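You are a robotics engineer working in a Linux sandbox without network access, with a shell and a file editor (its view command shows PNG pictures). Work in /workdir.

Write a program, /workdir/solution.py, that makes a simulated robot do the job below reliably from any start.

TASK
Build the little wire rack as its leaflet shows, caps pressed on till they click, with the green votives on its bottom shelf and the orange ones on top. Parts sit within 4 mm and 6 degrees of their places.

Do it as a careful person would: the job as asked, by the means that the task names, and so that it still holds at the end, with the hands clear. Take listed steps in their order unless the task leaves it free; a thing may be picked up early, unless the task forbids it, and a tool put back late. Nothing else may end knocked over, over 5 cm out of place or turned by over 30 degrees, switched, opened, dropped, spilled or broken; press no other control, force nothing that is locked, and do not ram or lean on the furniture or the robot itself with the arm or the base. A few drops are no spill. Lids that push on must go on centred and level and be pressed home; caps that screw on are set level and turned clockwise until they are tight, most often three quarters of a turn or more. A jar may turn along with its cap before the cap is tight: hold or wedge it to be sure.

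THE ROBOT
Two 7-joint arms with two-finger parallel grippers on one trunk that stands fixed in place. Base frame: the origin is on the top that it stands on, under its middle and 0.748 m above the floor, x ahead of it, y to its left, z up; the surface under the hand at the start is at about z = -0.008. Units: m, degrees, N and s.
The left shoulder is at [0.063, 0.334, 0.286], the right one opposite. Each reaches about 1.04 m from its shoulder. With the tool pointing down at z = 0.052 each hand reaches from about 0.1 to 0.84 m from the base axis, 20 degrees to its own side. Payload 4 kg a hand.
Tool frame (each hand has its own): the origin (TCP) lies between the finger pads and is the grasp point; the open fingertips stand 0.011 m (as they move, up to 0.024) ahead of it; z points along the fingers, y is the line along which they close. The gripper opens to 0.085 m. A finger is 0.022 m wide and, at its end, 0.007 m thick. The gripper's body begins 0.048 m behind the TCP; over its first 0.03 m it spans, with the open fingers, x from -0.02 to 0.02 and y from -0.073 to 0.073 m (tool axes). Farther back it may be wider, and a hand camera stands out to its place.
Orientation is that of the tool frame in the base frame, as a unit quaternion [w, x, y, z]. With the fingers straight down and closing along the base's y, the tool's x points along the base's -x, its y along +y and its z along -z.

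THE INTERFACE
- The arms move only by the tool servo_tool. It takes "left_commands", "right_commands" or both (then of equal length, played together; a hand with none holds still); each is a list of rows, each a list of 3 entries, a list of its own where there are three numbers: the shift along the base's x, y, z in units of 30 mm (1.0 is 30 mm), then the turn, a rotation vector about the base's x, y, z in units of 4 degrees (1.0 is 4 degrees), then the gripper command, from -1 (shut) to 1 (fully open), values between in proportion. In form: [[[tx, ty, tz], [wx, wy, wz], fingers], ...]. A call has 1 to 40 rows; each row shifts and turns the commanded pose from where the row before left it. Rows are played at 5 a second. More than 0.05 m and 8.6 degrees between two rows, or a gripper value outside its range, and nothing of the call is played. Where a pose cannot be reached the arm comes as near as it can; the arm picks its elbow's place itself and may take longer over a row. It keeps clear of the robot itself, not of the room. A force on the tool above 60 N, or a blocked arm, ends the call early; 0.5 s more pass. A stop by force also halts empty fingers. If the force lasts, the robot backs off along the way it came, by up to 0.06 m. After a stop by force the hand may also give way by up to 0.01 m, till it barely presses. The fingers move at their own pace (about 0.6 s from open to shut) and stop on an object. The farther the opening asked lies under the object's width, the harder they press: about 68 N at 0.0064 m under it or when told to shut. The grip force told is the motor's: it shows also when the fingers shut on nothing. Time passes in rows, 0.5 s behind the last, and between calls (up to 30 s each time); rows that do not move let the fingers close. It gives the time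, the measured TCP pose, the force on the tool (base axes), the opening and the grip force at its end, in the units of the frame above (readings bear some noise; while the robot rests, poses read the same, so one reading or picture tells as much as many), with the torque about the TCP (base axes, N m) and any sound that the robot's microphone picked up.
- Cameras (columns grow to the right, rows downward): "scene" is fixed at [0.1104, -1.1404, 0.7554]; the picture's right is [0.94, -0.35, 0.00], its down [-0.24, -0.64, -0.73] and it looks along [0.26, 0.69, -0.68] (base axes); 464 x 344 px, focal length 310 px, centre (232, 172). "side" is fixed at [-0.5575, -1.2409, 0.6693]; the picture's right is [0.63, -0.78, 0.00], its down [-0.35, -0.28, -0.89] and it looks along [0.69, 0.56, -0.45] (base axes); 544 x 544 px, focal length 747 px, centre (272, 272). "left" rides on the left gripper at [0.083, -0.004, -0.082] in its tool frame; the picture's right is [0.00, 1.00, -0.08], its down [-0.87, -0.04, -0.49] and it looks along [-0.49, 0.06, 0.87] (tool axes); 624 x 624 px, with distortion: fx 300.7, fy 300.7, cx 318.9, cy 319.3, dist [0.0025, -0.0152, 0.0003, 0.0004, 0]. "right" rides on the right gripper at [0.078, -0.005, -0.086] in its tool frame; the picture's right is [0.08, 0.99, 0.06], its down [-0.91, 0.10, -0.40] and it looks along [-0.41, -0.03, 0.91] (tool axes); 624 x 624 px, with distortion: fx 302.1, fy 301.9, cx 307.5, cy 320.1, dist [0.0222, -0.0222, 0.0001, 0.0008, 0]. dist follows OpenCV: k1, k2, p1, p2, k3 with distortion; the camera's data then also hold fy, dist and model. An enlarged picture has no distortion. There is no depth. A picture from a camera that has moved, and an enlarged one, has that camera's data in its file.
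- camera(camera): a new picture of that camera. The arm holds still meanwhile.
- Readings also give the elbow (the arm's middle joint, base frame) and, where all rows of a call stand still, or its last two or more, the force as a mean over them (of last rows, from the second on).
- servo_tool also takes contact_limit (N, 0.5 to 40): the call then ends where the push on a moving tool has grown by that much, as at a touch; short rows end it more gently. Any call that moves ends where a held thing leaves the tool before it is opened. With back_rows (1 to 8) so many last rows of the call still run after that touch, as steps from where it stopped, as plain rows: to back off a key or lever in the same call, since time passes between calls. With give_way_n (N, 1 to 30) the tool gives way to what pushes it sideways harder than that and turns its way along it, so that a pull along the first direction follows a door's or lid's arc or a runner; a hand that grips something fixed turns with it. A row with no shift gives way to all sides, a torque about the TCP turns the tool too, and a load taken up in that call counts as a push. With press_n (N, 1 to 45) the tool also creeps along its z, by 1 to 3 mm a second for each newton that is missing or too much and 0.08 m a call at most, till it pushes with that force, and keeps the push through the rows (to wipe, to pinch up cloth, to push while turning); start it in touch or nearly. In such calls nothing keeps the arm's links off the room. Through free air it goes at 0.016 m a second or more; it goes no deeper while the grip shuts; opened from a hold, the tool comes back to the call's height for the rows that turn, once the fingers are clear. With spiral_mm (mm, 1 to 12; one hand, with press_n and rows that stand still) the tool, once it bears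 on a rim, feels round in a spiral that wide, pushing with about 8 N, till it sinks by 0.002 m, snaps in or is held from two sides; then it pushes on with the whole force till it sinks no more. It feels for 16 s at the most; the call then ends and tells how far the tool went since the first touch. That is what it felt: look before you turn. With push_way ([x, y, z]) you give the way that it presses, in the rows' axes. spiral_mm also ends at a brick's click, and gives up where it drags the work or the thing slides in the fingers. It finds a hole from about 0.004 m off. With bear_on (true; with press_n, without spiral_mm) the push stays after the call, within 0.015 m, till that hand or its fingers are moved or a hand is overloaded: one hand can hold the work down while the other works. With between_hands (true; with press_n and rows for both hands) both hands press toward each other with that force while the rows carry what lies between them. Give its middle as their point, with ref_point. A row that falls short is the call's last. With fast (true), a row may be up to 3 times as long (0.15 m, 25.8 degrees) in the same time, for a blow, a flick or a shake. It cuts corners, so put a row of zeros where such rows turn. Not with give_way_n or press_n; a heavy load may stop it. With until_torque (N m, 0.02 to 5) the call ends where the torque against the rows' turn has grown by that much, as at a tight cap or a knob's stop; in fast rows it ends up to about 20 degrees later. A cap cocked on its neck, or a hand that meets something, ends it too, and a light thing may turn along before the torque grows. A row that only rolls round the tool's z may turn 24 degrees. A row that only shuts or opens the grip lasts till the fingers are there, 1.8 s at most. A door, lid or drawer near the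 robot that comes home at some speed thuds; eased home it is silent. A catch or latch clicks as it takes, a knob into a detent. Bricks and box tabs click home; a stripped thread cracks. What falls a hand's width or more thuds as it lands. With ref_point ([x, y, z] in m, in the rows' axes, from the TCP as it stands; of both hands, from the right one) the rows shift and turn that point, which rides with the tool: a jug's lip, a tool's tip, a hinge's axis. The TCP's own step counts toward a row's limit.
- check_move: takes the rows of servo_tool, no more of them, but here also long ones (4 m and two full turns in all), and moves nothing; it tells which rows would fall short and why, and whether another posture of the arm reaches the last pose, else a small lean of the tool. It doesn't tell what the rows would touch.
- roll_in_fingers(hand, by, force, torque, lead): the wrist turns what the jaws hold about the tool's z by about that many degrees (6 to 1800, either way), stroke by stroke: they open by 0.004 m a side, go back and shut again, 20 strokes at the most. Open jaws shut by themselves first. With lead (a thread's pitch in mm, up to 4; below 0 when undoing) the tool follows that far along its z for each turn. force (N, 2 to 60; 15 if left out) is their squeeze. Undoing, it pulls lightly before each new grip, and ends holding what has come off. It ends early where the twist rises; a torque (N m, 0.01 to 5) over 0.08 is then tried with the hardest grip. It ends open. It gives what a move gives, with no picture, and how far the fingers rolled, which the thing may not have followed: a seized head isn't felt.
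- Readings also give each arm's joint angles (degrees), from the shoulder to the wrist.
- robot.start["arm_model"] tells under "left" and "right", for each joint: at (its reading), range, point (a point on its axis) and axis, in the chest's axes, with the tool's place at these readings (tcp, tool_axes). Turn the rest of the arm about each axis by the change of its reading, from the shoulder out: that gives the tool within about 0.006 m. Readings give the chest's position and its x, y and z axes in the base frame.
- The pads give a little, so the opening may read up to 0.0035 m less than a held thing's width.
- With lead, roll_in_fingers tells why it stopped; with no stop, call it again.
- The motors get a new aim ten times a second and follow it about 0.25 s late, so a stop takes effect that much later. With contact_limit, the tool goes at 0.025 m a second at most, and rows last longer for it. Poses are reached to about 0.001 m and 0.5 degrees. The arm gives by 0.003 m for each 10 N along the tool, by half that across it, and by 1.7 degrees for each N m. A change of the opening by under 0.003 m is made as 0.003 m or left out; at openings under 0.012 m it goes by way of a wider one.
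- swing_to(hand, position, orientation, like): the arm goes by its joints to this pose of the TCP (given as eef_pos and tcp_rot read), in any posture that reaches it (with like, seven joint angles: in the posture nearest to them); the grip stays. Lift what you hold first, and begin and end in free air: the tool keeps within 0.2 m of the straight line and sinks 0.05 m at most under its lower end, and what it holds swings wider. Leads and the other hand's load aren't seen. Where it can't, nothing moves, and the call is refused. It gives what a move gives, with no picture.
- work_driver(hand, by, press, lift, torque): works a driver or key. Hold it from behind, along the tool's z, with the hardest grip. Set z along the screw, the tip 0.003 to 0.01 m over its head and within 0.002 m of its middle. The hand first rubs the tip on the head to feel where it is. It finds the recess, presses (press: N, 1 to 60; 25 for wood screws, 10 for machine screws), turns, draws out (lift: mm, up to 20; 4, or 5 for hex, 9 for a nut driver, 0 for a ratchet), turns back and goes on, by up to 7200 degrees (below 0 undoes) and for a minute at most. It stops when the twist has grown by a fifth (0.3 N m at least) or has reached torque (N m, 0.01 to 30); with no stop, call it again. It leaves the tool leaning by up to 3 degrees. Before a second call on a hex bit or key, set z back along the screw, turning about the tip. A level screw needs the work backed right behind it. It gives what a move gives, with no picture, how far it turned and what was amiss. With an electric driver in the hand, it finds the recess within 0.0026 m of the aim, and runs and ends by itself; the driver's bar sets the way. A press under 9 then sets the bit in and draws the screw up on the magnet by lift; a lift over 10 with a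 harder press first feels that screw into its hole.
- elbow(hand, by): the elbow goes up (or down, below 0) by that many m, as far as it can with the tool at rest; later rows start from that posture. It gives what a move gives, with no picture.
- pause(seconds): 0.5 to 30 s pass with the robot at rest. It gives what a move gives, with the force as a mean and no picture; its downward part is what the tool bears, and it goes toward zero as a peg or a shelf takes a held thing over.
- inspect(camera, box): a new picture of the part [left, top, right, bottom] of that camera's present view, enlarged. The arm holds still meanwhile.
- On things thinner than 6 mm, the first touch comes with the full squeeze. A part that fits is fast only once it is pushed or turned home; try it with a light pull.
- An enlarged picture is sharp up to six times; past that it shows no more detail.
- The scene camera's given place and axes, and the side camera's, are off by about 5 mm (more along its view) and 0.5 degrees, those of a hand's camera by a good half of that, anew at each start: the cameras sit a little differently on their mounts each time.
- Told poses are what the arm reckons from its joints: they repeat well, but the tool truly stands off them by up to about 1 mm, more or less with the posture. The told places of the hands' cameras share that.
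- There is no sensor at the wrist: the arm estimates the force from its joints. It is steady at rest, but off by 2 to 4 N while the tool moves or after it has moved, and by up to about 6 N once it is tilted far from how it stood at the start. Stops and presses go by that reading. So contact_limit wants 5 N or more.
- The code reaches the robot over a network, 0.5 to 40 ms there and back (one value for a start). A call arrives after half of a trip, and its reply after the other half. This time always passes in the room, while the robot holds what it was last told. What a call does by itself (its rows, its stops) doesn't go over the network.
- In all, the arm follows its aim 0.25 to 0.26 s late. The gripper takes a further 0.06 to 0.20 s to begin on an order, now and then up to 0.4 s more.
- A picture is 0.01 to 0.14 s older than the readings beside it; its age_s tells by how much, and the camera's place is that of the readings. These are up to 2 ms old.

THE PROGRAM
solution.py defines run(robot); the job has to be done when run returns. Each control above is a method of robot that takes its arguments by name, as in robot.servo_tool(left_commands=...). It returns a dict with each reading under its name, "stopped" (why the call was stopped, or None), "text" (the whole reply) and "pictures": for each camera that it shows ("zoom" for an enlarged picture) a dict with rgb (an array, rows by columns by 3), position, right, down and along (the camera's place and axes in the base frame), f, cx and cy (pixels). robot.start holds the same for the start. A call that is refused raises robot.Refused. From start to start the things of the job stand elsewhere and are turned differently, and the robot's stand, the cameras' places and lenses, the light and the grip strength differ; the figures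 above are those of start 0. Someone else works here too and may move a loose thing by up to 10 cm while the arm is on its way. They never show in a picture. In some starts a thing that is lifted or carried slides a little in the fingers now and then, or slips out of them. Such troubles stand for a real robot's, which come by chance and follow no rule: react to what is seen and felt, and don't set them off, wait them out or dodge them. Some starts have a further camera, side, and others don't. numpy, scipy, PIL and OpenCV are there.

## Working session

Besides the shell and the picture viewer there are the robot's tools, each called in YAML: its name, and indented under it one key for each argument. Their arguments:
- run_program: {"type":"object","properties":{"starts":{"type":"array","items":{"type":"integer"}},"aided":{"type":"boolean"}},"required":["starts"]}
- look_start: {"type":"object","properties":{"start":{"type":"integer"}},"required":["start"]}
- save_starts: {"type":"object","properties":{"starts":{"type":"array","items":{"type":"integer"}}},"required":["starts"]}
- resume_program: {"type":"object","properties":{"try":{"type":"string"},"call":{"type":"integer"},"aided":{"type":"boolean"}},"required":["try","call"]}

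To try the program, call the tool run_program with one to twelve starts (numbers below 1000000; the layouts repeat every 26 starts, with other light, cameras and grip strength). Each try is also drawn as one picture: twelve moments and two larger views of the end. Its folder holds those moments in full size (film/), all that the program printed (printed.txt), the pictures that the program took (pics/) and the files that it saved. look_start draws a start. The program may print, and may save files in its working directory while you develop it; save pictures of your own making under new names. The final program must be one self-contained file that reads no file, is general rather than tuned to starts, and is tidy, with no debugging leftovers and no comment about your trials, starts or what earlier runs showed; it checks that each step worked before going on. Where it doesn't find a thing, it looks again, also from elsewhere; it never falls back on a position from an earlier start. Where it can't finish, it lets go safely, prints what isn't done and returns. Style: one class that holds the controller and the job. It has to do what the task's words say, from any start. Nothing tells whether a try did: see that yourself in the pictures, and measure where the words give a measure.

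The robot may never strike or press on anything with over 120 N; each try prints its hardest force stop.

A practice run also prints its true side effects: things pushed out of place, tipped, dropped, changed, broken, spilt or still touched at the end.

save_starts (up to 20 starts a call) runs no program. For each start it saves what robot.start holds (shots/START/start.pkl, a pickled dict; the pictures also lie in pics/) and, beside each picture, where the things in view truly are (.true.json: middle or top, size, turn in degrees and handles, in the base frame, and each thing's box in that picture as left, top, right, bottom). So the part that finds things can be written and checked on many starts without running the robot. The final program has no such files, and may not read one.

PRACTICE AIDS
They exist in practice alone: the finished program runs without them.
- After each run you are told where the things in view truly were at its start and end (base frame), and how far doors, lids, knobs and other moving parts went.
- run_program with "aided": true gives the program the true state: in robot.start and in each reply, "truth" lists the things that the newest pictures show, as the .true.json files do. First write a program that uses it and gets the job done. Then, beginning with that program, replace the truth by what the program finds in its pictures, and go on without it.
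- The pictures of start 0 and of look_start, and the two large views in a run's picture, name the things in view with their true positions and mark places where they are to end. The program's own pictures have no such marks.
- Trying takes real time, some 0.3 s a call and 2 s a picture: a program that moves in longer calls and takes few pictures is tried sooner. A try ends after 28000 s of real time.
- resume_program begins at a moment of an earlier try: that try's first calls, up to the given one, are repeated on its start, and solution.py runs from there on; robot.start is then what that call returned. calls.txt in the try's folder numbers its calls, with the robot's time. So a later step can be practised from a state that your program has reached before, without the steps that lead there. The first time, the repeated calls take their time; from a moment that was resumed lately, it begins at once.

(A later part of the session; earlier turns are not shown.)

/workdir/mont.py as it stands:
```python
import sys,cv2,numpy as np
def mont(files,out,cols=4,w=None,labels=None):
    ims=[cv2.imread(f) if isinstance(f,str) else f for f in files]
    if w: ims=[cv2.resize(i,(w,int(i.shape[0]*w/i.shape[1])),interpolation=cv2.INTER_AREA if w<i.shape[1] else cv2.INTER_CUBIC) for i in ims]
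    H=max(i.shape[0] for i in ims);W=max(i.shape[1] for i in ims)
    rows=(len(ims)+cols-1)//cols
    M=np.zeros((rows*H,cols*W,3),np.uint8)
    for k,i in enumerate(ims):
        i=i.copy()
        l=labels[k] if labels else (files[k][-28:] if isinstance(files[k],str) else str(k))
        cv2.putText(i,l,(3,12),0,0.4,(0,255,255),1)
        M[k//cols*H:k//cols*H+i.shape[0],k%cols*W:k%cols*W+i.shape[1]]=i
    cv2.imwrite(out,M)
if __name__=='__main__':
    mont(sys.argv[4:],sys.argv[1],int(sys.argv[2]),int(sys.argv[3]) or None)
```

View /workdir/v/a.png

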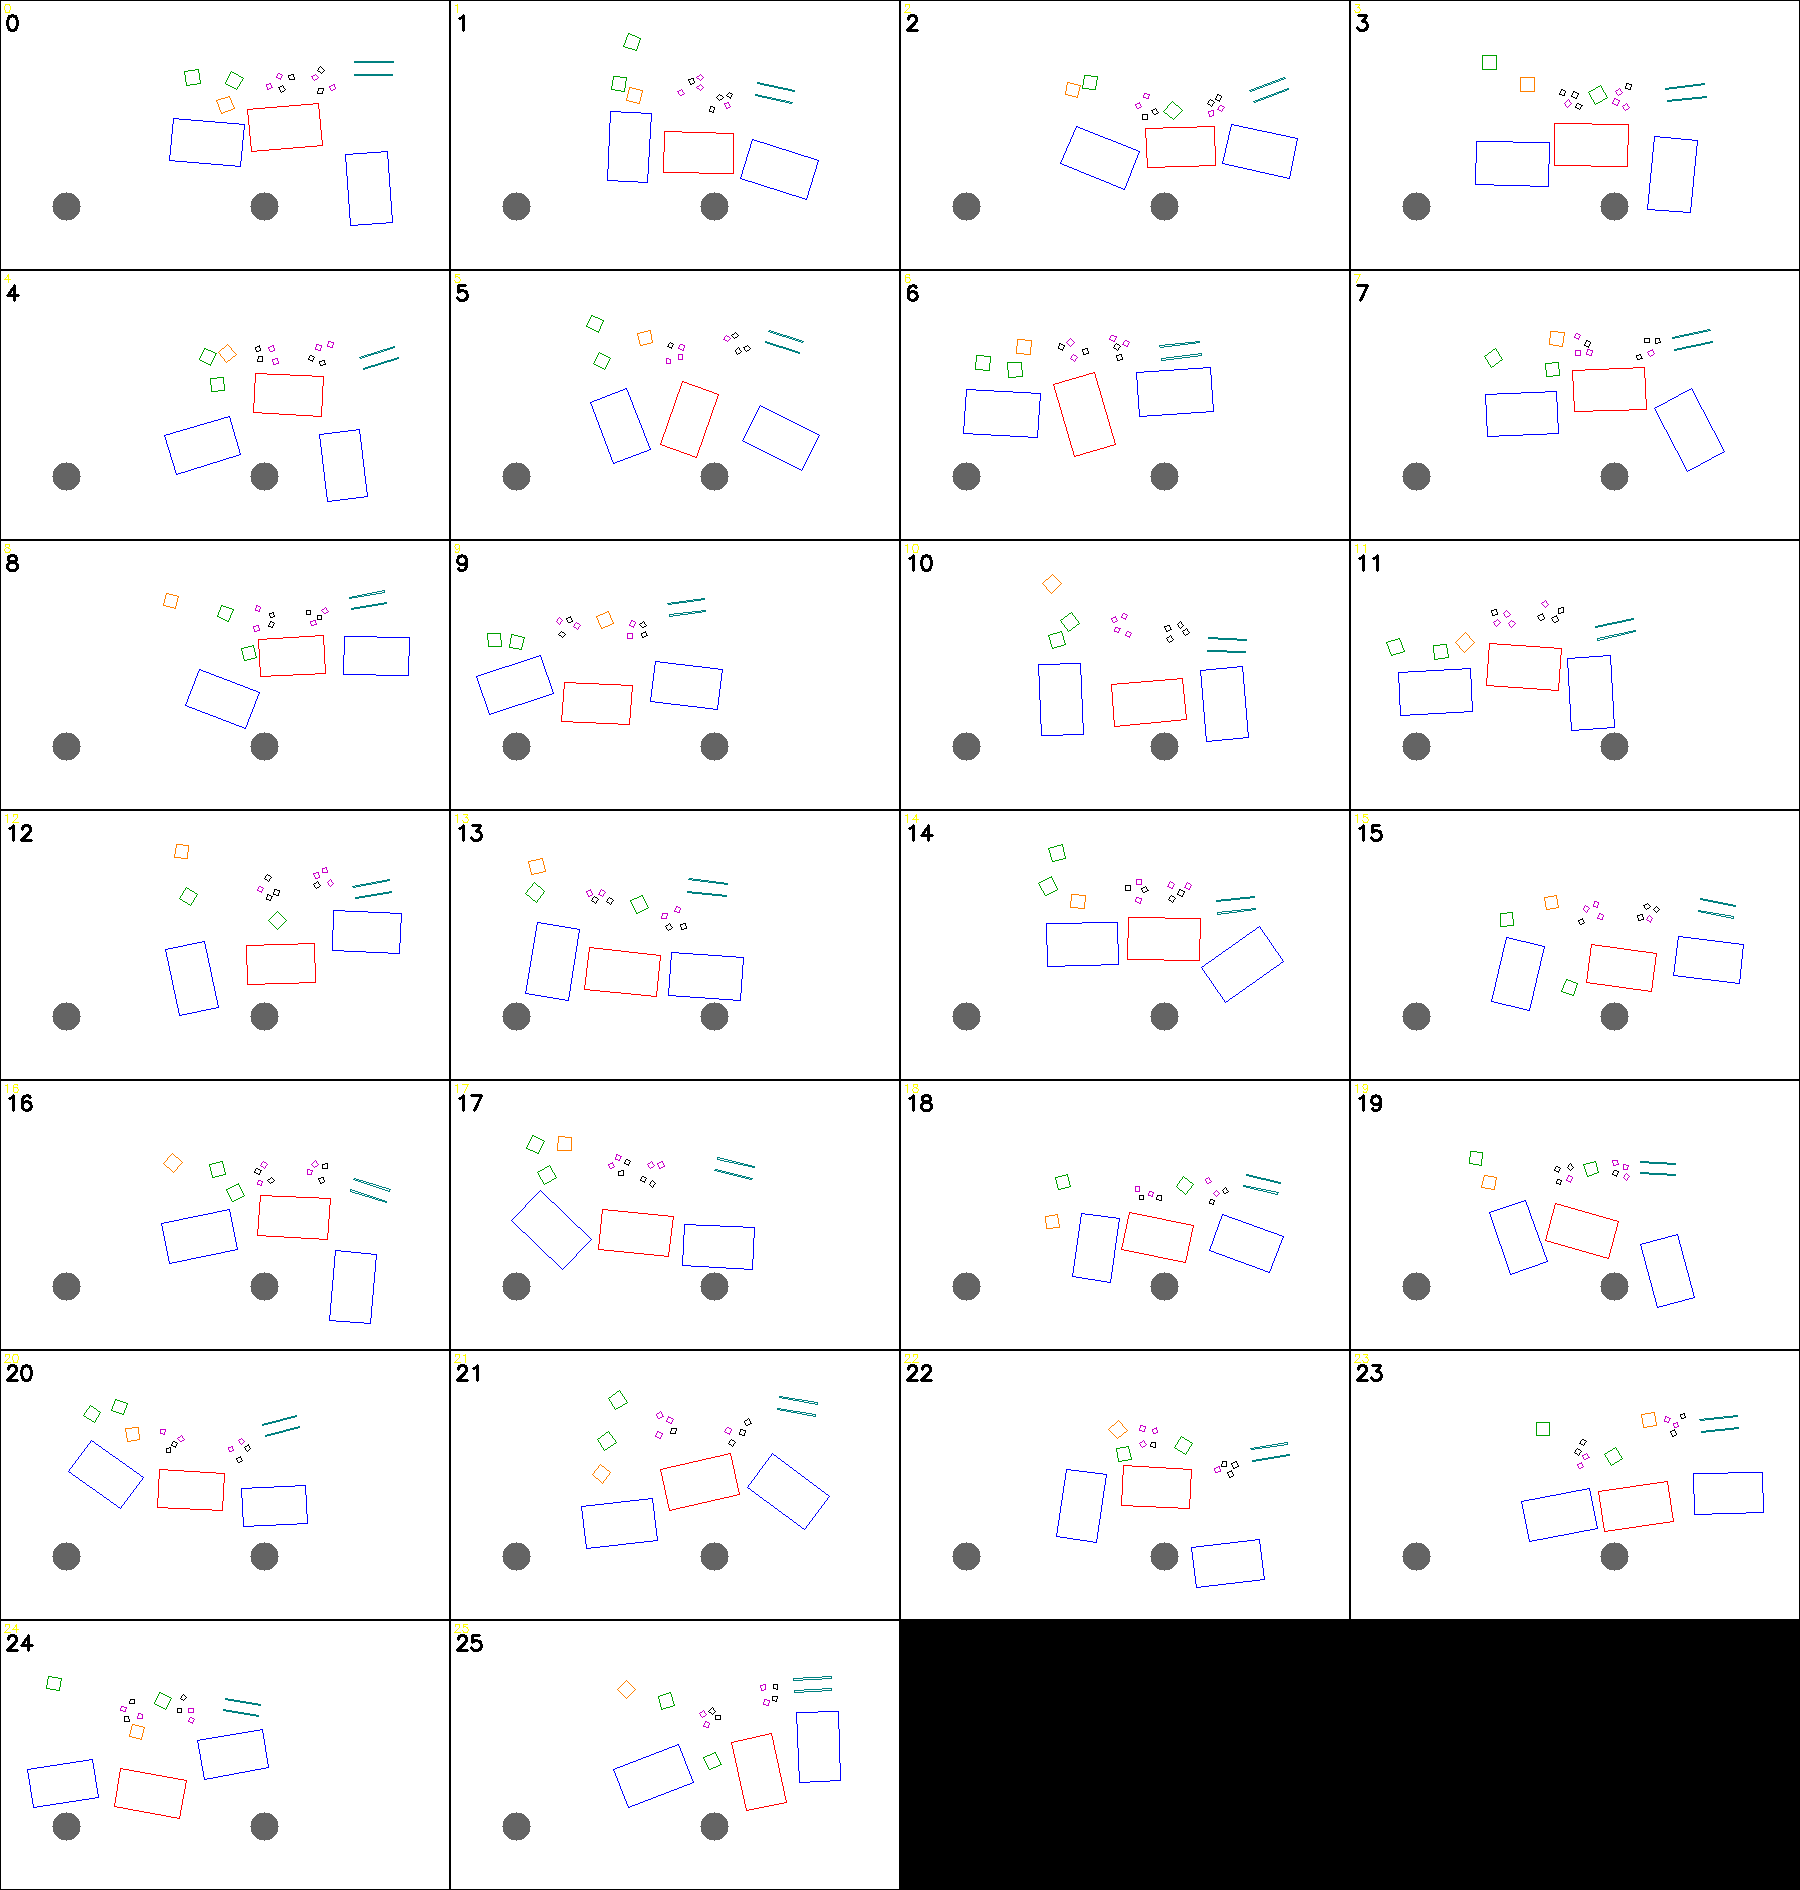

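View /workdir/v/b.png

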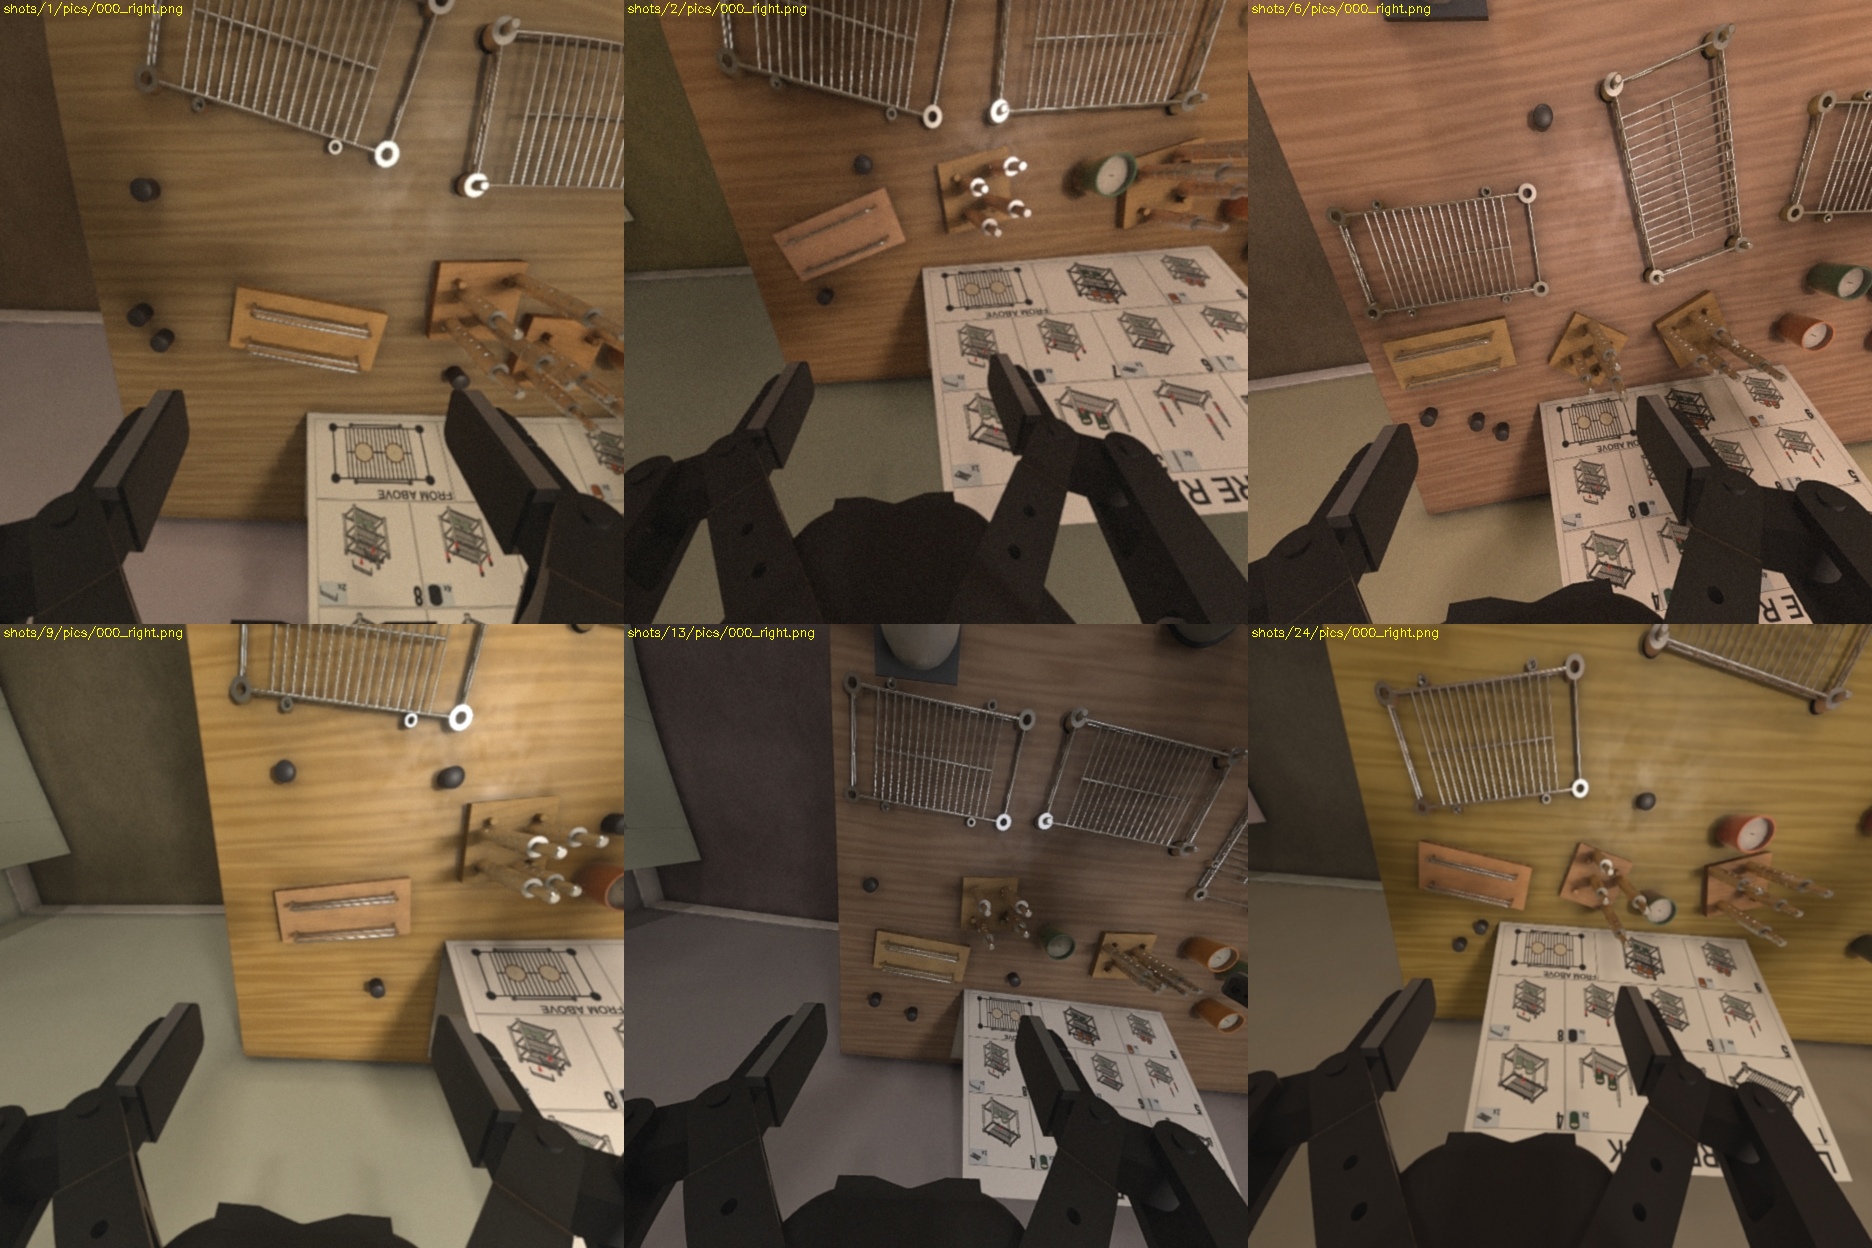

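```bash
cd /workdir; cat > base.py <<'E'
import numpy as np, cv2, pickle, time
from scipy.spatial.transform import Rotation as Rot
def quat_to_R(q): return Rot.from_quat([q[1],q[2],q[3],q[0]]).as_matrix()
def R_to_quat(R):
    q=Rot.from_matrix(R).as_quat(); return [float(q[3]),float(q[0]),float(q[1]),float(q[2])]
DOWN=np.diag([-1.,1,-1])
def down(yaw,pitch=0): return Rot.from_euler('z',yaw,degrees=True).as_matrix()@Rot.from_euler('y',pitch,degrees=True).as_matrix()@DOWN
class B:
    def __init__(s,robot):
        s.r=robot; s.st=dict(robot.start); s.g={h:min(1,s.st[h+'_gripper_width']/0.0425-1) for h in ('left','right')}
        s.cmd={h:s.pose(h) for h in ('left','right')}
    def pose(s,h): return np.array(s.st[h+'_eef_pos']),quat_to_R(s.st[h+'_tcp_rot'])
    def call(s,name,**k):
        r=getattr(s.r,name)(**k); s.st.update(r); return r
    def move(s,h,p=None,R=None,w=None,step=0.04,ang=8,extra=0,**k):
        p0,R0=s.pose(h)
        p=p0 if p is None else np.array(p,float); R=R0 if R is None else R
        if w is not None: s.g[h]=w/0.0425-1
        rv=Rot.from_matrix(R@R0.T).as_rotvec(degrees=True)
        n=int(max(1,np.ceil(np.linalg.norm(p-p0)/step),np.ceil(np.linalg.norm(rv)/ang)))
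        rows=[[list((p-p0)/n/0.03),list(rv/n/4),s.g[h]]]*n+[[[0,0,0],[0,0,0],s.g[h]]]*extra
        for i in range(0,len(rows),40):
            r=s.call('servo_tool',**{h+'_commands':rows[i:i+40]},**k)
            if r['stopped']: print('STOP',r['stopped']); break
        return r
    def zoom_at(s,cam,P,half):
        c=s.call('camera',camera=cam)['pictures'][cam] if isinstance(cam,str) else None
        out=[]
        for p in np.atleast_2d(P):
            d=p-c['position']; z=d@c['along']; u=c['cx']+c['f']*(d@c['right'])/z; v=c['cy']+c['f']*(d@c['down'])/z
            r=half*c['f']/z
            try: out.append(s.call('inspect',camera=cam,box=[int(u-r),int(v-r),int(u+r),int(v+r)]))
            except s.r.Refused as e: print('refused',e)
        return out
E
cat > e1.py <<'E'
def run(robot):
    b=B(robot)
    print(robot.start.get('truth'))
    t=time.time()
    r=b.move('right',[0.42,-0.40,0.33],down(0,-15))
    print(time.time()-t, r['text'], list(r), list(r['pictures']))
    t=time.time()
    r=b.call('camera',camera='right')
    print(time.time()-t, r['text'], list(r))
    for box in ([100,100,520,520],[130,130,330,330],[300,130,500,330],[130,280,330,480],[300,280,500,480]):
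        t=time.time()
        r=b.call('inspect',camera='right',box=box)
        print(time.time()-t, r['text'],{k:(v.shape if k=='rgb' else v) for k,v in r['pictures']['zoom'].items()})
    for box in ([220,90,420,290],[230,190,350,310],[360,240,470,350],[180,330,350,480],[140,220,300,340]):
        r=b.call('inspect',camera='side',box=box)
        print(r['text'],{k:(v.shape if k=='rgb' else v) for k,v in r['pictures']['zoom'].items()})
        print(r.get('truth'))
E
cat base.py e1.py > solution.py
```

```text
(no output)
```

run_program:
  starts: [0]
  aided: true

```text
start 0: the program ran to its end; ended at 2 s after 12 calls; force stops 0; side effects: none; picture: runs/003_start0/film.png
truly, at the start (base frame, m): footed wire shelf middle [0.325, -0.4, 0.01], turned -85.0 degrees; long post middle [0.447, -0.518, 0.069], turned 174.0 degrees; long post middle [0.493, -0.422, 0.069], turned -81.0 degrees; long post middle [0.454, -0.39, 0.069], turned 118.0 degrees; long post middle [0.516, -0.52, 0.069], turned -43.0 degrees; small wire shelf middle [0.275, -0.14, 0.0], turned -95.0 degrees; short post middle [0.492, -0.5, 0.055], turned 35.0 degrees; short post middle [0.495, -0.382, 0.055], turned 157.0 degrees; short post middle [0.462, -0.347, 0.055], turned 19.0 degrees; short post middle [0.458, -0.559, 0.055], turned -69.0 degrees; small wire shelf middle [0.121, -0.68, 0.0], turned -176.0 degrees; guard rail middle [0.542, -0.696, 0.019], turned 90.0 degrees; guard rail middle [0.501, -0.695, 0.019], turned 90.0 degrees; green votive middle [0.492, -0.092, 0.018], turned -81.0 degrees; green votive middle [0.481, -0.231, 0.018], turned -120.0 degrees; orange votive middle [0.401, -0.202, 0.018], turned -160.0 degrees
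truly, at the end (base frame, m): footed wire shelf middle [0.325, -0.4, 0.01], turned -85.0 degrees; long post middle [0.447, -0.518, 0.069], turned 174.0 degrees; long post middle [0.493, -0.422, 0.069], turned -81.0 degrees; long post middle [0.454, -0.39, 0.069], turned 118.0 degrees; long post middle [0.516, -0.52, 0.069], turned -43.0 degrees; small wire shelf middle [0.275, -0.14, 0.0], turned -95.0 degrees; short post middle [0.492, -0.5, 0.055], turned 35.0 degrees; short post middle [0.495, -0.382, 0.055], turned 157.0 degrees; short post middle [0.462, -0.347, 0.055], turned 19.0 degrees; short post middle [0.458, -0.559, 0.055], turned -69.0 degrees; small wire shelf middle [0.121, -0.68, 0.0], turned -176.0 degrees; guard rail middle [0.542, -0.696, 0.019], turned 90.0 degrees; guard rail middle [0.501, -0.695, 0.019], turned 90.0 degrees; green votive middle [0.492, -0.092, 0.018], turned -81.0 degrees; green votive middle [0.481, -0.231, 0.018], turned -120.0 degrees; orange votive middle [0.401, -0.202, 0.018], turned -160.0 degrees
75,  0.    ]), 'down': array([-0.3503, -0.2834, -0.8927]), 'along': array([ 0.6941,  0.5614, -0.4506]), 'f': 2540.9, 'cx': 448.8, 'cy': 244.8, 'age_s': 0.039, 'rgb': (544, 544, 3)}
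[{'name': 'footed wire shelf', 'centre': [0.325, -0.4, 0.01], 'size': [0.238, 0.138, 0.036], 'yaw': -85.0, 'tilt': 0, 'foot_top_z': [-0.008, 0.028]}, {'name': 'long post', 'centre': [0.447, -0.518, 0.069], 'size': [0.016, 0.016, 0.124], 'yaw': 174.0, 'tilt': 0, 'foot_top_z': [0.007, 0.131]}, {'name': 'long post', 'centre': [0.493, -0.422, 0.069], 'size': [0.016, 0.016, 0.124], 'yaw': -81.0, 'tilt': 0, 'foot_top_z': [0.007, 0.131]}, {'name': 'long post', 'centre': [0.454, -0.39, 0.069], 'size': [0.016, 0.016, 0.124], 'yaw': 118.0, 'tilt': 0, 'foot_top_z': [0.007, 0.131]}, {'name': 'long post', 'centre': [0.516, -0.52, 0.069], 'size': [0.016, 0.016, 0.124], 'yaw': -43.0, 'tilt': 0, 'foot_top_z': [0.007, 0.131]}, {'name': 'small wire shelf', 'centre': [0.275, -0.14, 0.0], 'size': [0.236, 0.14, 0.014], 'yaw': -95.0, 'tilt': 0, 'foot_top_z': [-0.008, 0.007]}, {'name': 'short post', 'centre': [0.492, -0.5, 0.055], 'size': [0.016, 0.016, 0.096], 'yaw': 35.0, 'tilt': 0, 'foot_top_z': [0.007, 0.102]}, {'name': 'short post', 'centre': [0.495, -0.382, 0.055], 'size': [0.016, 0.016, 0.096], 'yaw': 157.0, 'tilt': 0, 'foot_top_z': [0.007, 0.102]}, {'name': 'short post', 'centre': [0.462, -0.347, 0.055], 'size': [0.016, 0.016, 0.096], 'yaw': 19.0, 'tilt': 0, 'foot_top_z': [0.007, 0.102]}, {'name': 'short post', 'centre': [0.458, -0.559, 0.055], 'size': [0.016, 0.016, 0.096], 'yaw': -69.0, 'tilt': 0, 'foot_top_z': [0.007, 0.102]}, {'name': 'small wire shelf', 'centre': [0.121, -0.68, 0.0], 'size': [0.236, 0.14, 0.014], 'yaw': -176.0, 'tilt': 0, 'foot_top_z': [-0.008, 0.007]}, {'name': 'guard rail', 'centre': [0.542, -0.696, 0.019], 'size': [0.128, 0.004, 0.046], 'yaw': 90.0, 'tilt': 0, 'foot_top_z': [-0.004, 0.042]}, {'name': 'guard rail', 'centre': [0.501, -0.695, 0.019], 'size': [0.128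, 0.004, 0.046], 'yaw': 90.0, 'tilt': 0, 'foot_top_z': [-0.004, 0.042]}, {'name': 'green votive', 'centre': [0.492, -0.092, 0.018], 'size': [0.045, 0.045, 0.051], 'yaw': -81.0, 'tilt': 0, 'foot_top_z': [-0.008, 0.044]}, {'name': 'green votive', 'centre': [0.481, -0.231, 0.018], 'size': [0.045, 0.045, 0.051], 'yaw': -120.0, 'tilt': 0, 'foot_top_z': [-0.008, 0.044]}, {'name': 'orange votive', 'centre': [0.401, -0.202, 0.018], 'size': [0.045, 0.045, 0.051], 'yaw': -160.0, 'tilt': 0, 'foot_top_z': [-0.008, 0.044]}]
```

```bash
cd /workdir; ls -R runs/003_start0; cut -c1-700 runs/003_start0/printed.txt | grep -v "^\[{" | head -90; cat runs/003_start0/calls.txt
```

```text
runs/003_start0:
calls.txt
film
film.png
pics
printed.txt
solution.py

runs/003_start0/film:
00_0s.png
01_0s.png
02_0s.png
03_0s.png
04_0s.png
05_0s.png
06_2s.png
07_2s.png
08_2s.png
09_2s.png
10_2s.png
11_2s.png

runs/003_start0/pics:
000_left.json
000_left.png
000_right.json
000_right.png
000_scene.json
000_scene.png
000_side.json
000_side.png
002_right.json
002_right.png
003_zoom.json
003_zoom.png
004_zoom.json
004_zoom.png
005_zoom.json
005_zoom.png
006_zoom.json
006_zoom.png
007_zoom.json
007_zoom.png
008_zoom.json
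008_zoom.png
009_zoom.json
009_zoom.png
010_zoom.json
010_zoom.png
011_zoom.json
011_zoom.png
012_zoom.json
012_zoom.png
0.7962327003479004 clock: 1.3
left_eef_pos: [0.5431, -0.001, 0.3361]
left_tcp_rot: [0.0, 0.0, 1.0, 0.0]
left_ft_force: [0.0, 0.0, -0.1]
left_torque: [0.0, 0.0, 0.0]
left_gripper_width: 0.0851
left_finger_force: 0.0
left_joint angles: [34.1, 40.7, -0.5, 41.8, 0.3, 97.5, 145.6]
left_elbow: [0.29, 0.1809, 0.605]
right_eef_pos: [0.4197, -0.3996, 0.3305]
right_tcp_rot: [0.132, 0.0, 0.991, 0.0]
right_ft_force: [0.4, 0.3, 2.1]
right_torque: [-0.02, 0.12, 0.04]
right_gripper_width: 0.0851
right_finger_force: 0.0
right_joint angles: [26.3, -4.3, 38.0, 107.6, -0.6, 61.0, -167.7]
right_elbow: [0.0381, -0.348, 0.706]
right joints allow a turn about the tool's z of: [10.0, -360.0]
chest position: [0.0001, 0.0001, 0.2857]
chest axes: [[1.0, 0.0, 0.0], [0.0, 1.0, 0.0], [0.0, 0.0, 1.0]] ['stopped', 'text', 'clock', 'left_eef_pos', 'left_tcp_rot', 'left_ft_force', 'left_torque', 'left_gripper_width', 'left_finger_force', 'left_joint angles', 'left_elbow', 'right_eef_pos', 'right_tcp_rot', 'right_ft_force', 'right_torque', 'right_gripper_width', 'right_finger_force', 'right_joint angles', 'right_elbow', "right joints allow a turn about the tool's z of", 'chest position', 'chest axes', 'truth', 'pictures'] []
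0.6928832530975342 taken ['stopped', 'text', 'taken', 'truth', 'pictures']
0.5058012008666992 1.48 times; it has an f, cx and cy of its own {'position': array([ 0.322 , -0.4054,  0.3919]), 'right': array([-0.059 ,  0.9951, -0.0796]), 'down': array([0.7736, 0.0959, 0.6265]), 'along': array([ 0.631 , -0.0246, -0.7754]), 'f': 448.4, 'cx': 308.9, 'cy': 327.3, 'age_s': 0.05, 'rgb': (624, 624, 3)}
0.46428632736206055 3.13 times; it has an f, cx and cy of its own {'position': array([ 0.3221, -0.4055,  0.3919]), 'right': array([-0.0591,  0.9951, -0.0794]), 'down': array([0.7737, 0.0959, 0.6264]), 'along': array([ 0.6308, -0.0244, -0.7755]), 'f': 944.1, 'cx': 553.6, 'cy': 592.8, 'age_s': 0.023, 'rgb': (624, 624, 3)}
0.4591639041900635 3.13 times; it has an f, cx and cy of its own {'position': array([ 0.3221, -0.4056,  0.3919]), 'right': array([-0.059 ,  0.9951, -0.0793]), 'down': array([0.7737, 0.0958, 0.6263]), 'along': array([ 0.6308, -0.0244, -0.7756]), 'f': 945.9, 'cx': 24.1, 'cy': 592.9, 'age_s': 0.03, 'rgb': (624, 624, 3)}
0.4352908134460449 3.13 times; it has an f, cx and cy of its own {'position': array([ 0.3221, -0.4056,  0.3919]), 'right': array([-0.059 ,  0.9951, -0.0792]), 'down': array([0.7738, 0.0957, 0.6262]), 'along': array([ 0.6307, -0.0243, -0.7757]), 'f': 945.5, 'cx': 553.5, 'cy': 125.3, 'age_s': 0.046, 'rgb': (624, 624, 3)}
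0.4161958694458008 3.13 times; it has an f, cx and cy of its own {'position': array([ 0.3221, -0.4057,  0.3919]), 'right': array([-0.059 ,  0.9951, -0.0792]), 'down': array([0.7739, 0.0956, 0.6262]), 'along': array([ 0.6306, -0.0243, -0.7757]), 'f': 945.5, 'cx': 24.4, 'cy': 125.3, 'age_s': 0.053, 'rgb': (624, 624, 3)}
2.72 times; it has an f, cx and cy of its own {'position': array([-0.5575, -1.2409,  0.6693]), 'right': array([ 0.6289, -0.7775,  0.    ]), 'down': array([-0.3503, -0.2834, -0.8927]), 'along': array([ 0.6941,  0.5614, -0.4506]), 'f': 2032.7, 'cx': 141.4, 'cy': 495.0, 'age_s': 0.037, 'rgb': (544, 544, 3)}
4.53 times; it has an f, cx and cy of its own {'position': array([-0.5575, -1.2409,  0.6693]), 'right': array([ 0.6289, -0.7775,  0.    ]), 'down': array([-0.3503, -0.2834, -0.8927]), 'along': array([ 0.6941,  0.5614, -0.4506]), 'f': 3387.8, 'cx': 190.4, 'cy': 371.7, 'age_s': 0.053, 'rgb': (544, 544, 3)}
4.95 times; it has an f, cx and cy of its own {'position': array([-0.5575, -1.2409,  0.6693]), 'right': array([ 0.6289, -0.7775,  0.    ]), 'down': array([-0.3503, -0.2834, -0.8927]), 'along': array([ 0.6941,  0.5614, -0.4506]), 'f': 3695.8, 'cx': -435.2, 'cy': 158.3, 'age_s': 0.026, 'rgb': (544, 544, 3)}
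3.20 times; it has an f, cx and cy of its own {'position': array([-0.5575, -1.2409,  0.6693]), 'right': array([ 0.6289, -0.7775,  0.    ]), 'down': array([-0.3503, -0.2834, -0.8927]), 'along': array([ 0.6941,  0.5614, -0.4506]), 'f': 2391.4, 'cx': 294.4, 'cy': -153.6, 'age_s': 0.033, 'rgb': (544, 544, 3)}
3.40 times; it has an f, cx and cy of its own {'position': array([-0.5575, -1.2409,  0.6693]), 'right': array([ 0.6289, -0.7775,  0.    ]), 'down': array([-0.3503, -0.2834, -0.8927]), 'along': array([ 0.6941,  0.5614, -0.4506]), 'f': 2540.9, 'cx': 448.8, 'cy': 244.8, 'age_s': 0.039, 'rgb': (544, 544, 3)}
1 1.3 s servo_tool
2 1.3 s camera
3 1.4 s inspect
4 1.4 s inspect
5 1.5 s inspect
6 1.5 s inspect
7 1.6 s inspect
8 1.6 s inspect
9 1.6 s inspect
10 1.7 s inspect
11 1.7 s inspect
12 1.8 s inspect
```

View /workdir/runs/003_start0/film.png

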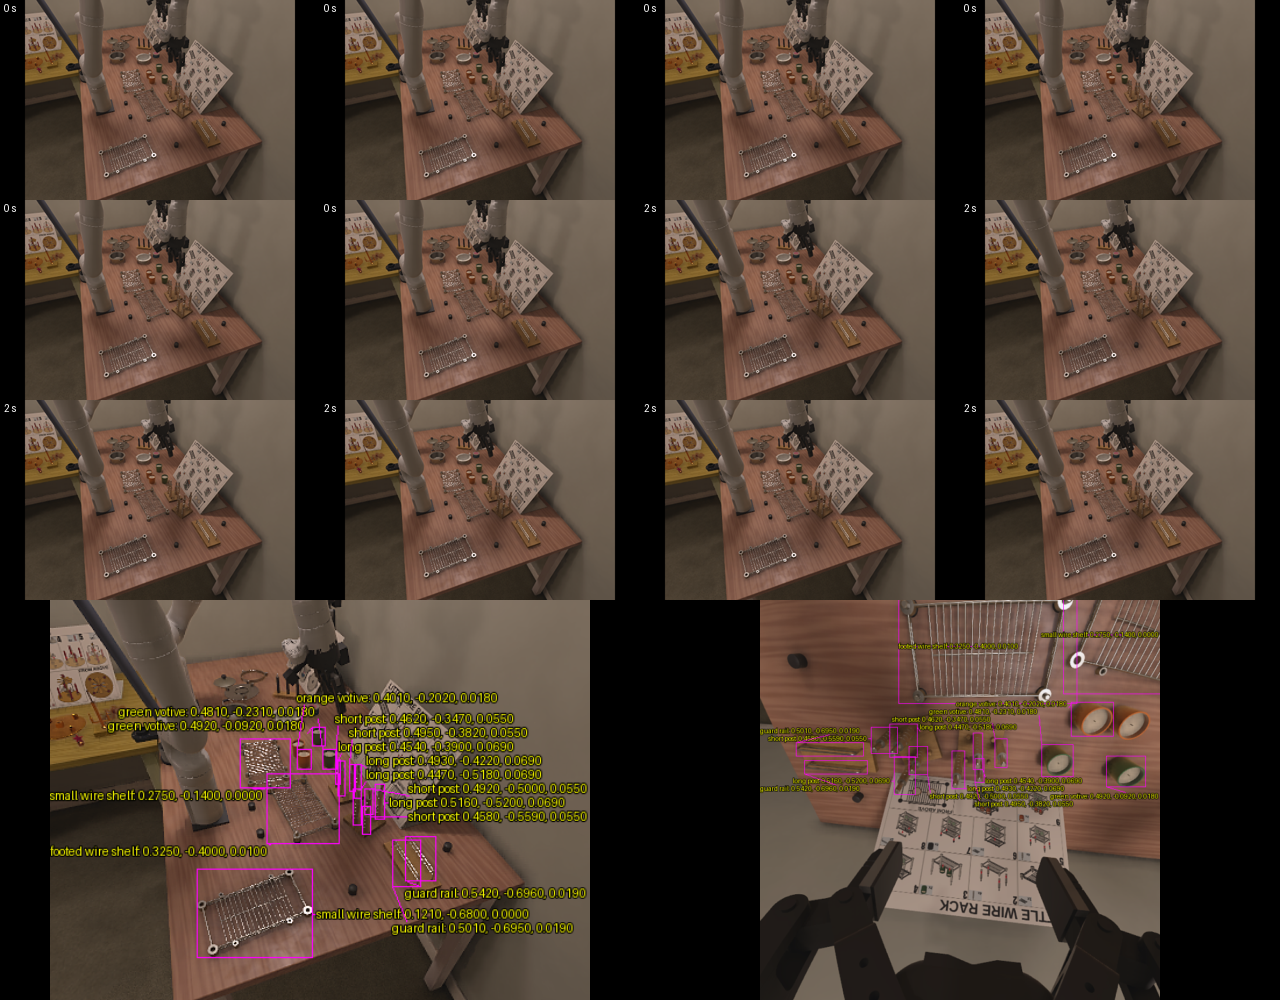

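```bash
cd /workdir; python3 -c "
from mont import *
d='runs/003_start0/pics/'
ims=[cv2.imread(d+'%03d_zoom.png'%i) for i in (7,6,8,9,10,11)]
ims[0]=ims[0][::-1,::-1];ims[1]=ims[1][::-1,::-1]
mont(ims,'v/a.png',3)"
```

```text
(no output)
```

View /workdir/v/a.png

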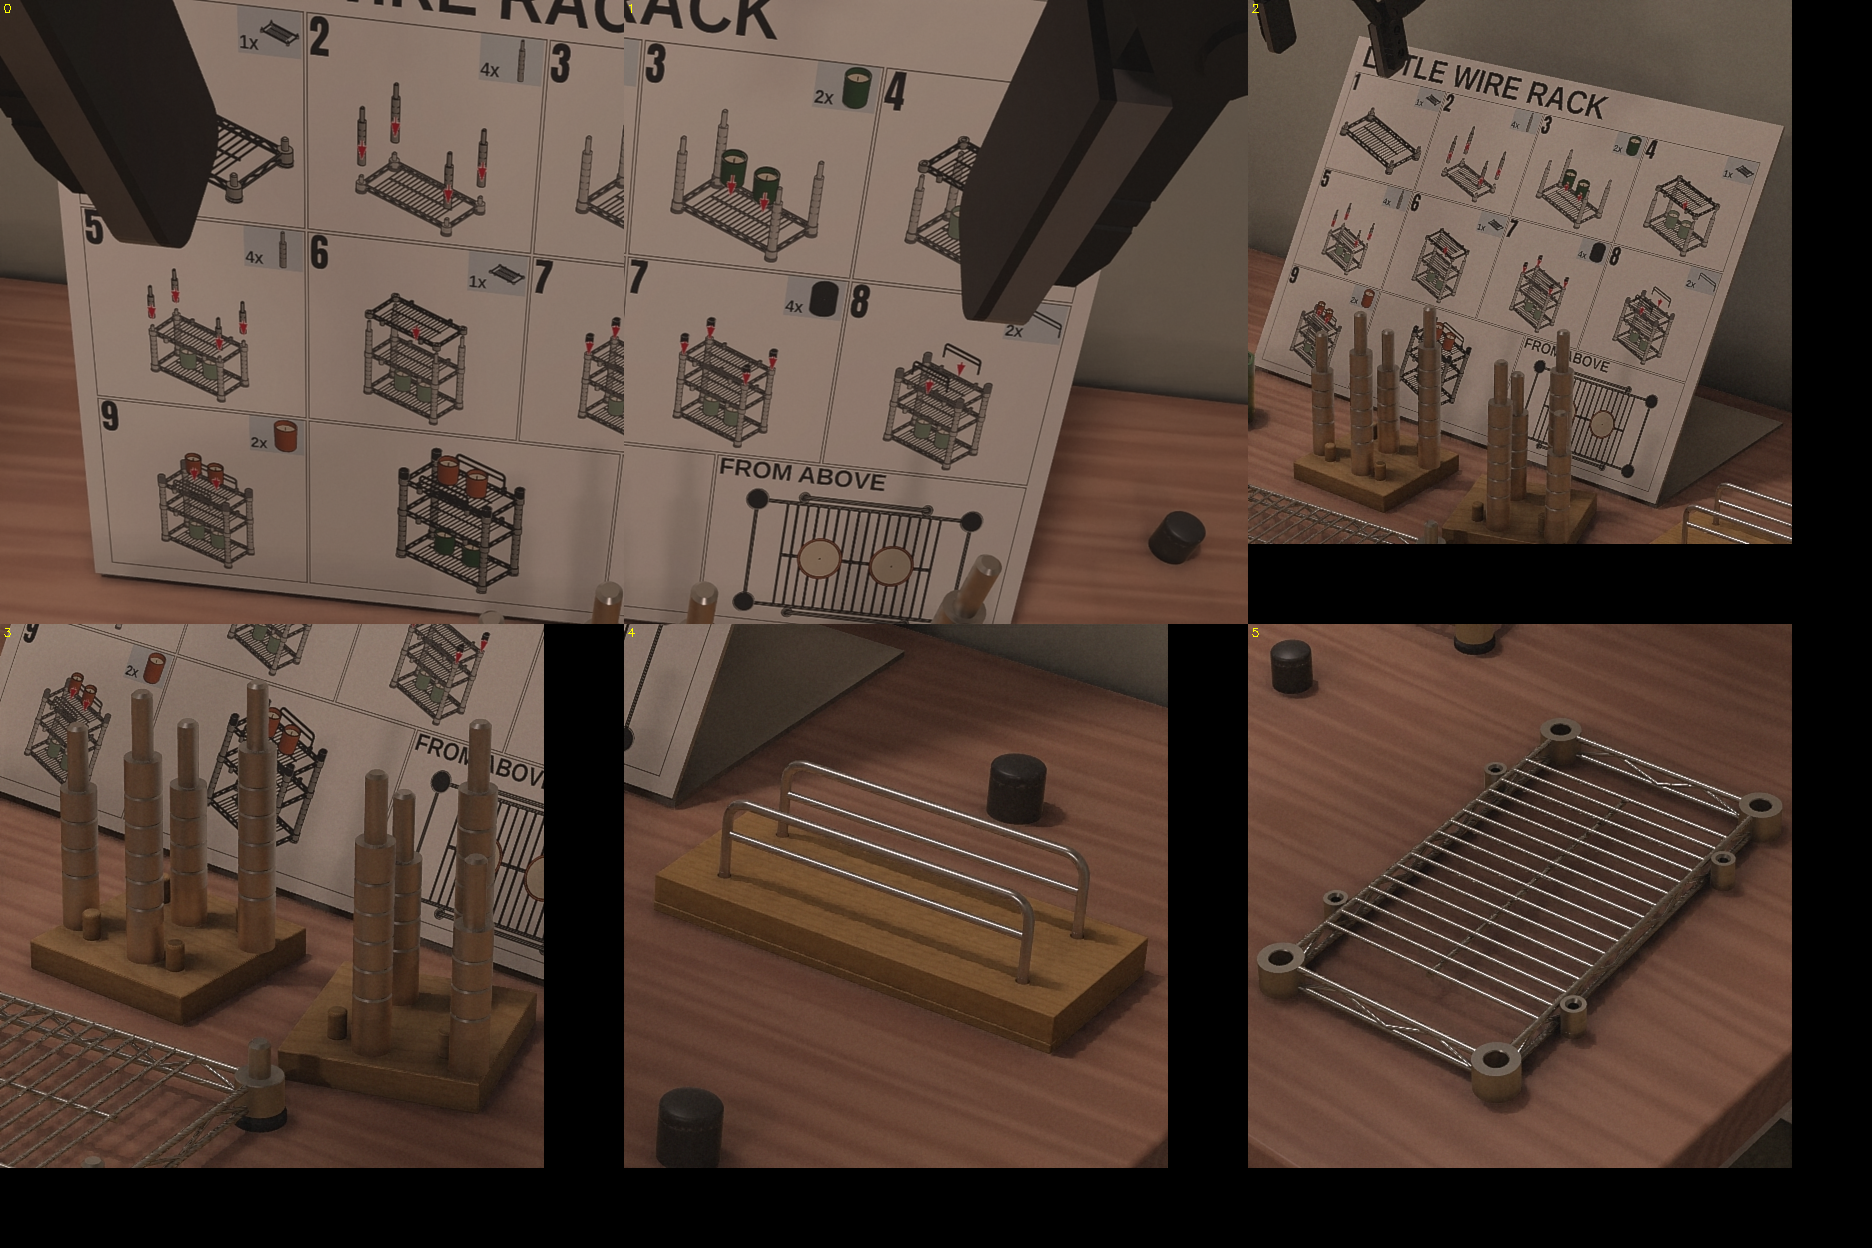

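```bash
cd /workdir; cat > kin0.py <<'E'
import pickle,numpy as np
from scipy.spatial.transform import Rotation as Rot
np.set_printoptions(precision=4,suppress=True,linewidth=150)
for s in (0,1,9):
  d=pickle.load(open(f'shots/{s}/start.pkl','rb'))
  print(d['chest position'])
  for h in ('left','right'):
    m=d['arm_model'][h]
    P=np.array(m['point']);A=np.array(m['axis']);t=np.array(m['tcp']);T=np.array(m['tool_axes']).T
    for i in range(7):
        R=Rot.from_rotvec(A[i]/np.linalg.norm(A[i])*np.radians(-m['at'][i])).as_matrix()
        P[i+1:]=(P[i+1:]-P[i])@R.T+P[i];A[i+1:]=A[i+1:]@R.T;t=R@(t-P[i])+P[i];T=R@T
    print(h,m['at'])
    if s<1: print(np.c_[P,A])
    print(t,T.ravel())
E
python3 kin0.py
python3 - <<'E'
import pickle,numpy as np
np.set_printoptions(precision=3,suppress=True,linewidth=170)
from scipy.spatial.transform import Rotation as Rot
for s in range(0,40,3):
    d=pickle.load(open(f'/workdir/shots/{s}/start.pkl','rb'))
    o=[]
    for h in ('left','right'):
        q=d[h+'_tcp_rot'];R=Rot.from_quat(q[1:]+q[:1]).as_matrix();c=d['pictures'][h]
        o+=[R.T@(c['position']-d[h+'_eef_pos']),R.T@c['along'],c['f'],c['rgb'].shape[:2]]
    print(s,*o,d['pictures']['scene']['position'],d['pictures']['scene']['f'])
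E
```

```text
[0.0001, 0.0001, 0.2857]
left [34.09, 40.66, -0.49, 41.86, 0.3, 97.48, 145.59]
[[ 0.06    0.33   -0.1283  0.      0.     -1.    ]
 [ 0.06    0.3354  0.      0.      1.      0.    ]
 [ 0.06    0.3418  0.2104 -0.      0.      1.    ]
 [ 0.06    0.3354  0.4208  0.0001  1.      0.    ]
 [ 0.06    0.329   0.6292  0.0001  0.      1.    ]
 [ 0.06    0.3288  0.7351  0.0001  1.0001  0.    ]
 [ 0.0599  0.3287  0.9026  0.0002  0.0001  1.    ]]
[0.0599 0.3286 1.0446] [-1.     -0.0002  0.0002  0.0002 -1.      0.0001  0.0002  0.0001  1.    ]
right [10.11, 14.74, 46.86, 93.76, -11.03, 76.14, -141.62]
[[ 0.06   -0.33   -0.1283  0.      0.      1.    ]
 [ 0.06   -0.3354 -0.     -0.0001  1.      0.    ]
 [ 0.06   -0.3418  0.2104 -0.     -0.     -1.    ]
 [ 0.06   -0.3354  0.4208 -0.0001  1.     -0.    ]
 [ 0.06   -0.3291  0.6293 -0.0001 -0.0001 -1.    ]
 [ 0.0601 -0.3289  0.7352 -0.0001  1.     -0.    ]
 [ 0.0601 -0.3287  0.9026 -0.0001 -0.     -1.    ]]
[ 0.0601 -0.3287  1.0447] [-1.      0.0002  0.0001 -0.0002 -1.      0.      0.0001  0.      1.    ]
[0.0001, -0.0, 0.2859]
left [41.21, 48.59, 3.14, 33.93, -2.34, 97.51, 140.65]
[0.06   0.3286 1.0446] [-1.     -0.0001 -0.      0.0001 -1.      0.0001 -0.      0.0001  1.    ]
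right [-13.35, 10.76, 25.71, 106.32, -5.21, 64.13, -139.08]
[ 0.0599 -0.3287  1.0447] [-1.     -0.     -0.0001  0.     -1.     -0.     -0.0001 -0.      1.    ]
[-0.0, -0.0001, 0.2858]
left [0.76, 20.99, -38.38, 84.75, 13.09, 78.74, 140.22]
[0.0601 0.3288 1.0447] [-1.      0.0001  0.0001 -0.0001 -1.      0.      0.0001  0.      1.    ]
right [-36.58, 38.04, -79.4, 90.14, 37.61, 83.27, 134.79]
[ 0.0602 -0.3286  1.0447] [-1.     -0.0002  0.0002  0.0002 -1.      0.      0.0002  0.      1.    ]
0 [ 0.083 -0.004 -0.082] [-0.494  0.067  0.867] 300.7 (624, 624) [ 0.079 -0.006 -0.085] [-0.407 -0.025  0.913] 302.1 (624, 624) [ 0.11  -1.14   0.755] 310.0
3 [ 0.077  0.005 -0.082] [-0.504  0.006  0.864] 257.6 (624, 624) [ 0.079  0.004 -0.085] [-0.465 -0.048  0.884] 253.6 (624, 624) [-0.16  -1.263  0.801] 472.6
6 [ 0.075  0.    -0.083] [-0.412 -0.07   0.909] 310.7 (624, 624) [ 0.078  0.004 -0.079] [-0.381  0.062  0.923] 309.2 (624, 624) [ 0.63  -0.662  0.834] 358.5
9 [ 0.077 -0.003 -0.08 ] [-0.478  0.002  0.878] 273.8 (624, 624) [ 0.08   0.    -0.083] [-0.398 -0.066  0.915] 309.4 (624, 624) [-0.13  -0.403  0.837] 472.6
12 [ 0.08   0.002 -0.085] [-0.408  0.067  0.91 ] 307.7 (624, 624) [ 0.08   0.004 -0.083] [-0.505 -0.002  0.863] 280.3 (624, 624) [0.075 0.086 0.947] 396.4
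15 [ 0.077  0.005 -0.083] [-0.35   0.056  0.935] 249.7 (624, 624) [ 0.077 -0.006 -0.086] [-0.429 -0.009  0.903] 284.8 (624, 624) [-0.037 -1.053  0.646] 346.2
18 [ 0.083  0.004 -0.079] [-0.408 -0.045  0.912] 287.7 (624, 624) [ 0.079 -0.004 -0.083] [-0.461  0.009  0.887] 296.2 (624, 624) [-0.099 -0.988  0.669] 347.5
21 [ 0.08   0.004 -0.08 ] [-0.444  0.049  0.895] 336.8 (624, 624) [ 0.079  0.002 -0.08 ] [-0.463 -0.005  0.886] 311.6 (624, 624) [-0.248 -1.173  0.929] 472.6
24 [ 0.083  0.003 -0.081] [-0.424  0.05   0.904] 258.2 (624, 624) [ 0.085  0.001 -0.085] [-0.459  0.036  0.888] 259.8 (624, 624) [-0.21   0.502  0.864] 427.7
27 [ 0.085  0.002 -0.086] [-0.402  0.051  0.914] 268.3 (624, 624) [ 0.075 -0.004 -0.082] [-0.485  0.01   0.874] 249.1 (624, 624) [0.035 0.233 0.847] 390.8
30 [ 0.079  0.003 -0.079] [-0.487  0.04   0.873] 256.1 (624, 624) [ 0.083 -0.003 -0.084] [-0.377 -0.037  0.925] 281.7 (624, 624) [0.045 0.133 0.881] 338.5
33 [ 0.084 -0.004 -0.083] [-0.377 -0.051  0.925] 285.3 (624, 624) [ 0.08  -0.006 -0.086] [-0.506  0.037  0.862] 230.9 (624, 624) [-0.002  0.211  0.895] 383.2
36 [ 0.084 -0.006 -0.084] [-0.406  0.007  0.914] 302.7 (624, 624) [ 0.078 -0.003 -0.08 ] [-0.392  0.048  0.919] 299.6 (624, 624) [-0.025 -0.945  0.779] 377.6
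39 [ 0.08   0.004 -0.08 ] [-0.424 -0.026  0.905] 262.3 (624, 624) [ 0.076  0.003 -0.084] [-0.36  -0.03   0.932] 290.5 (624, 624) [ 0.094 -0.936  1.079] 472.6
```

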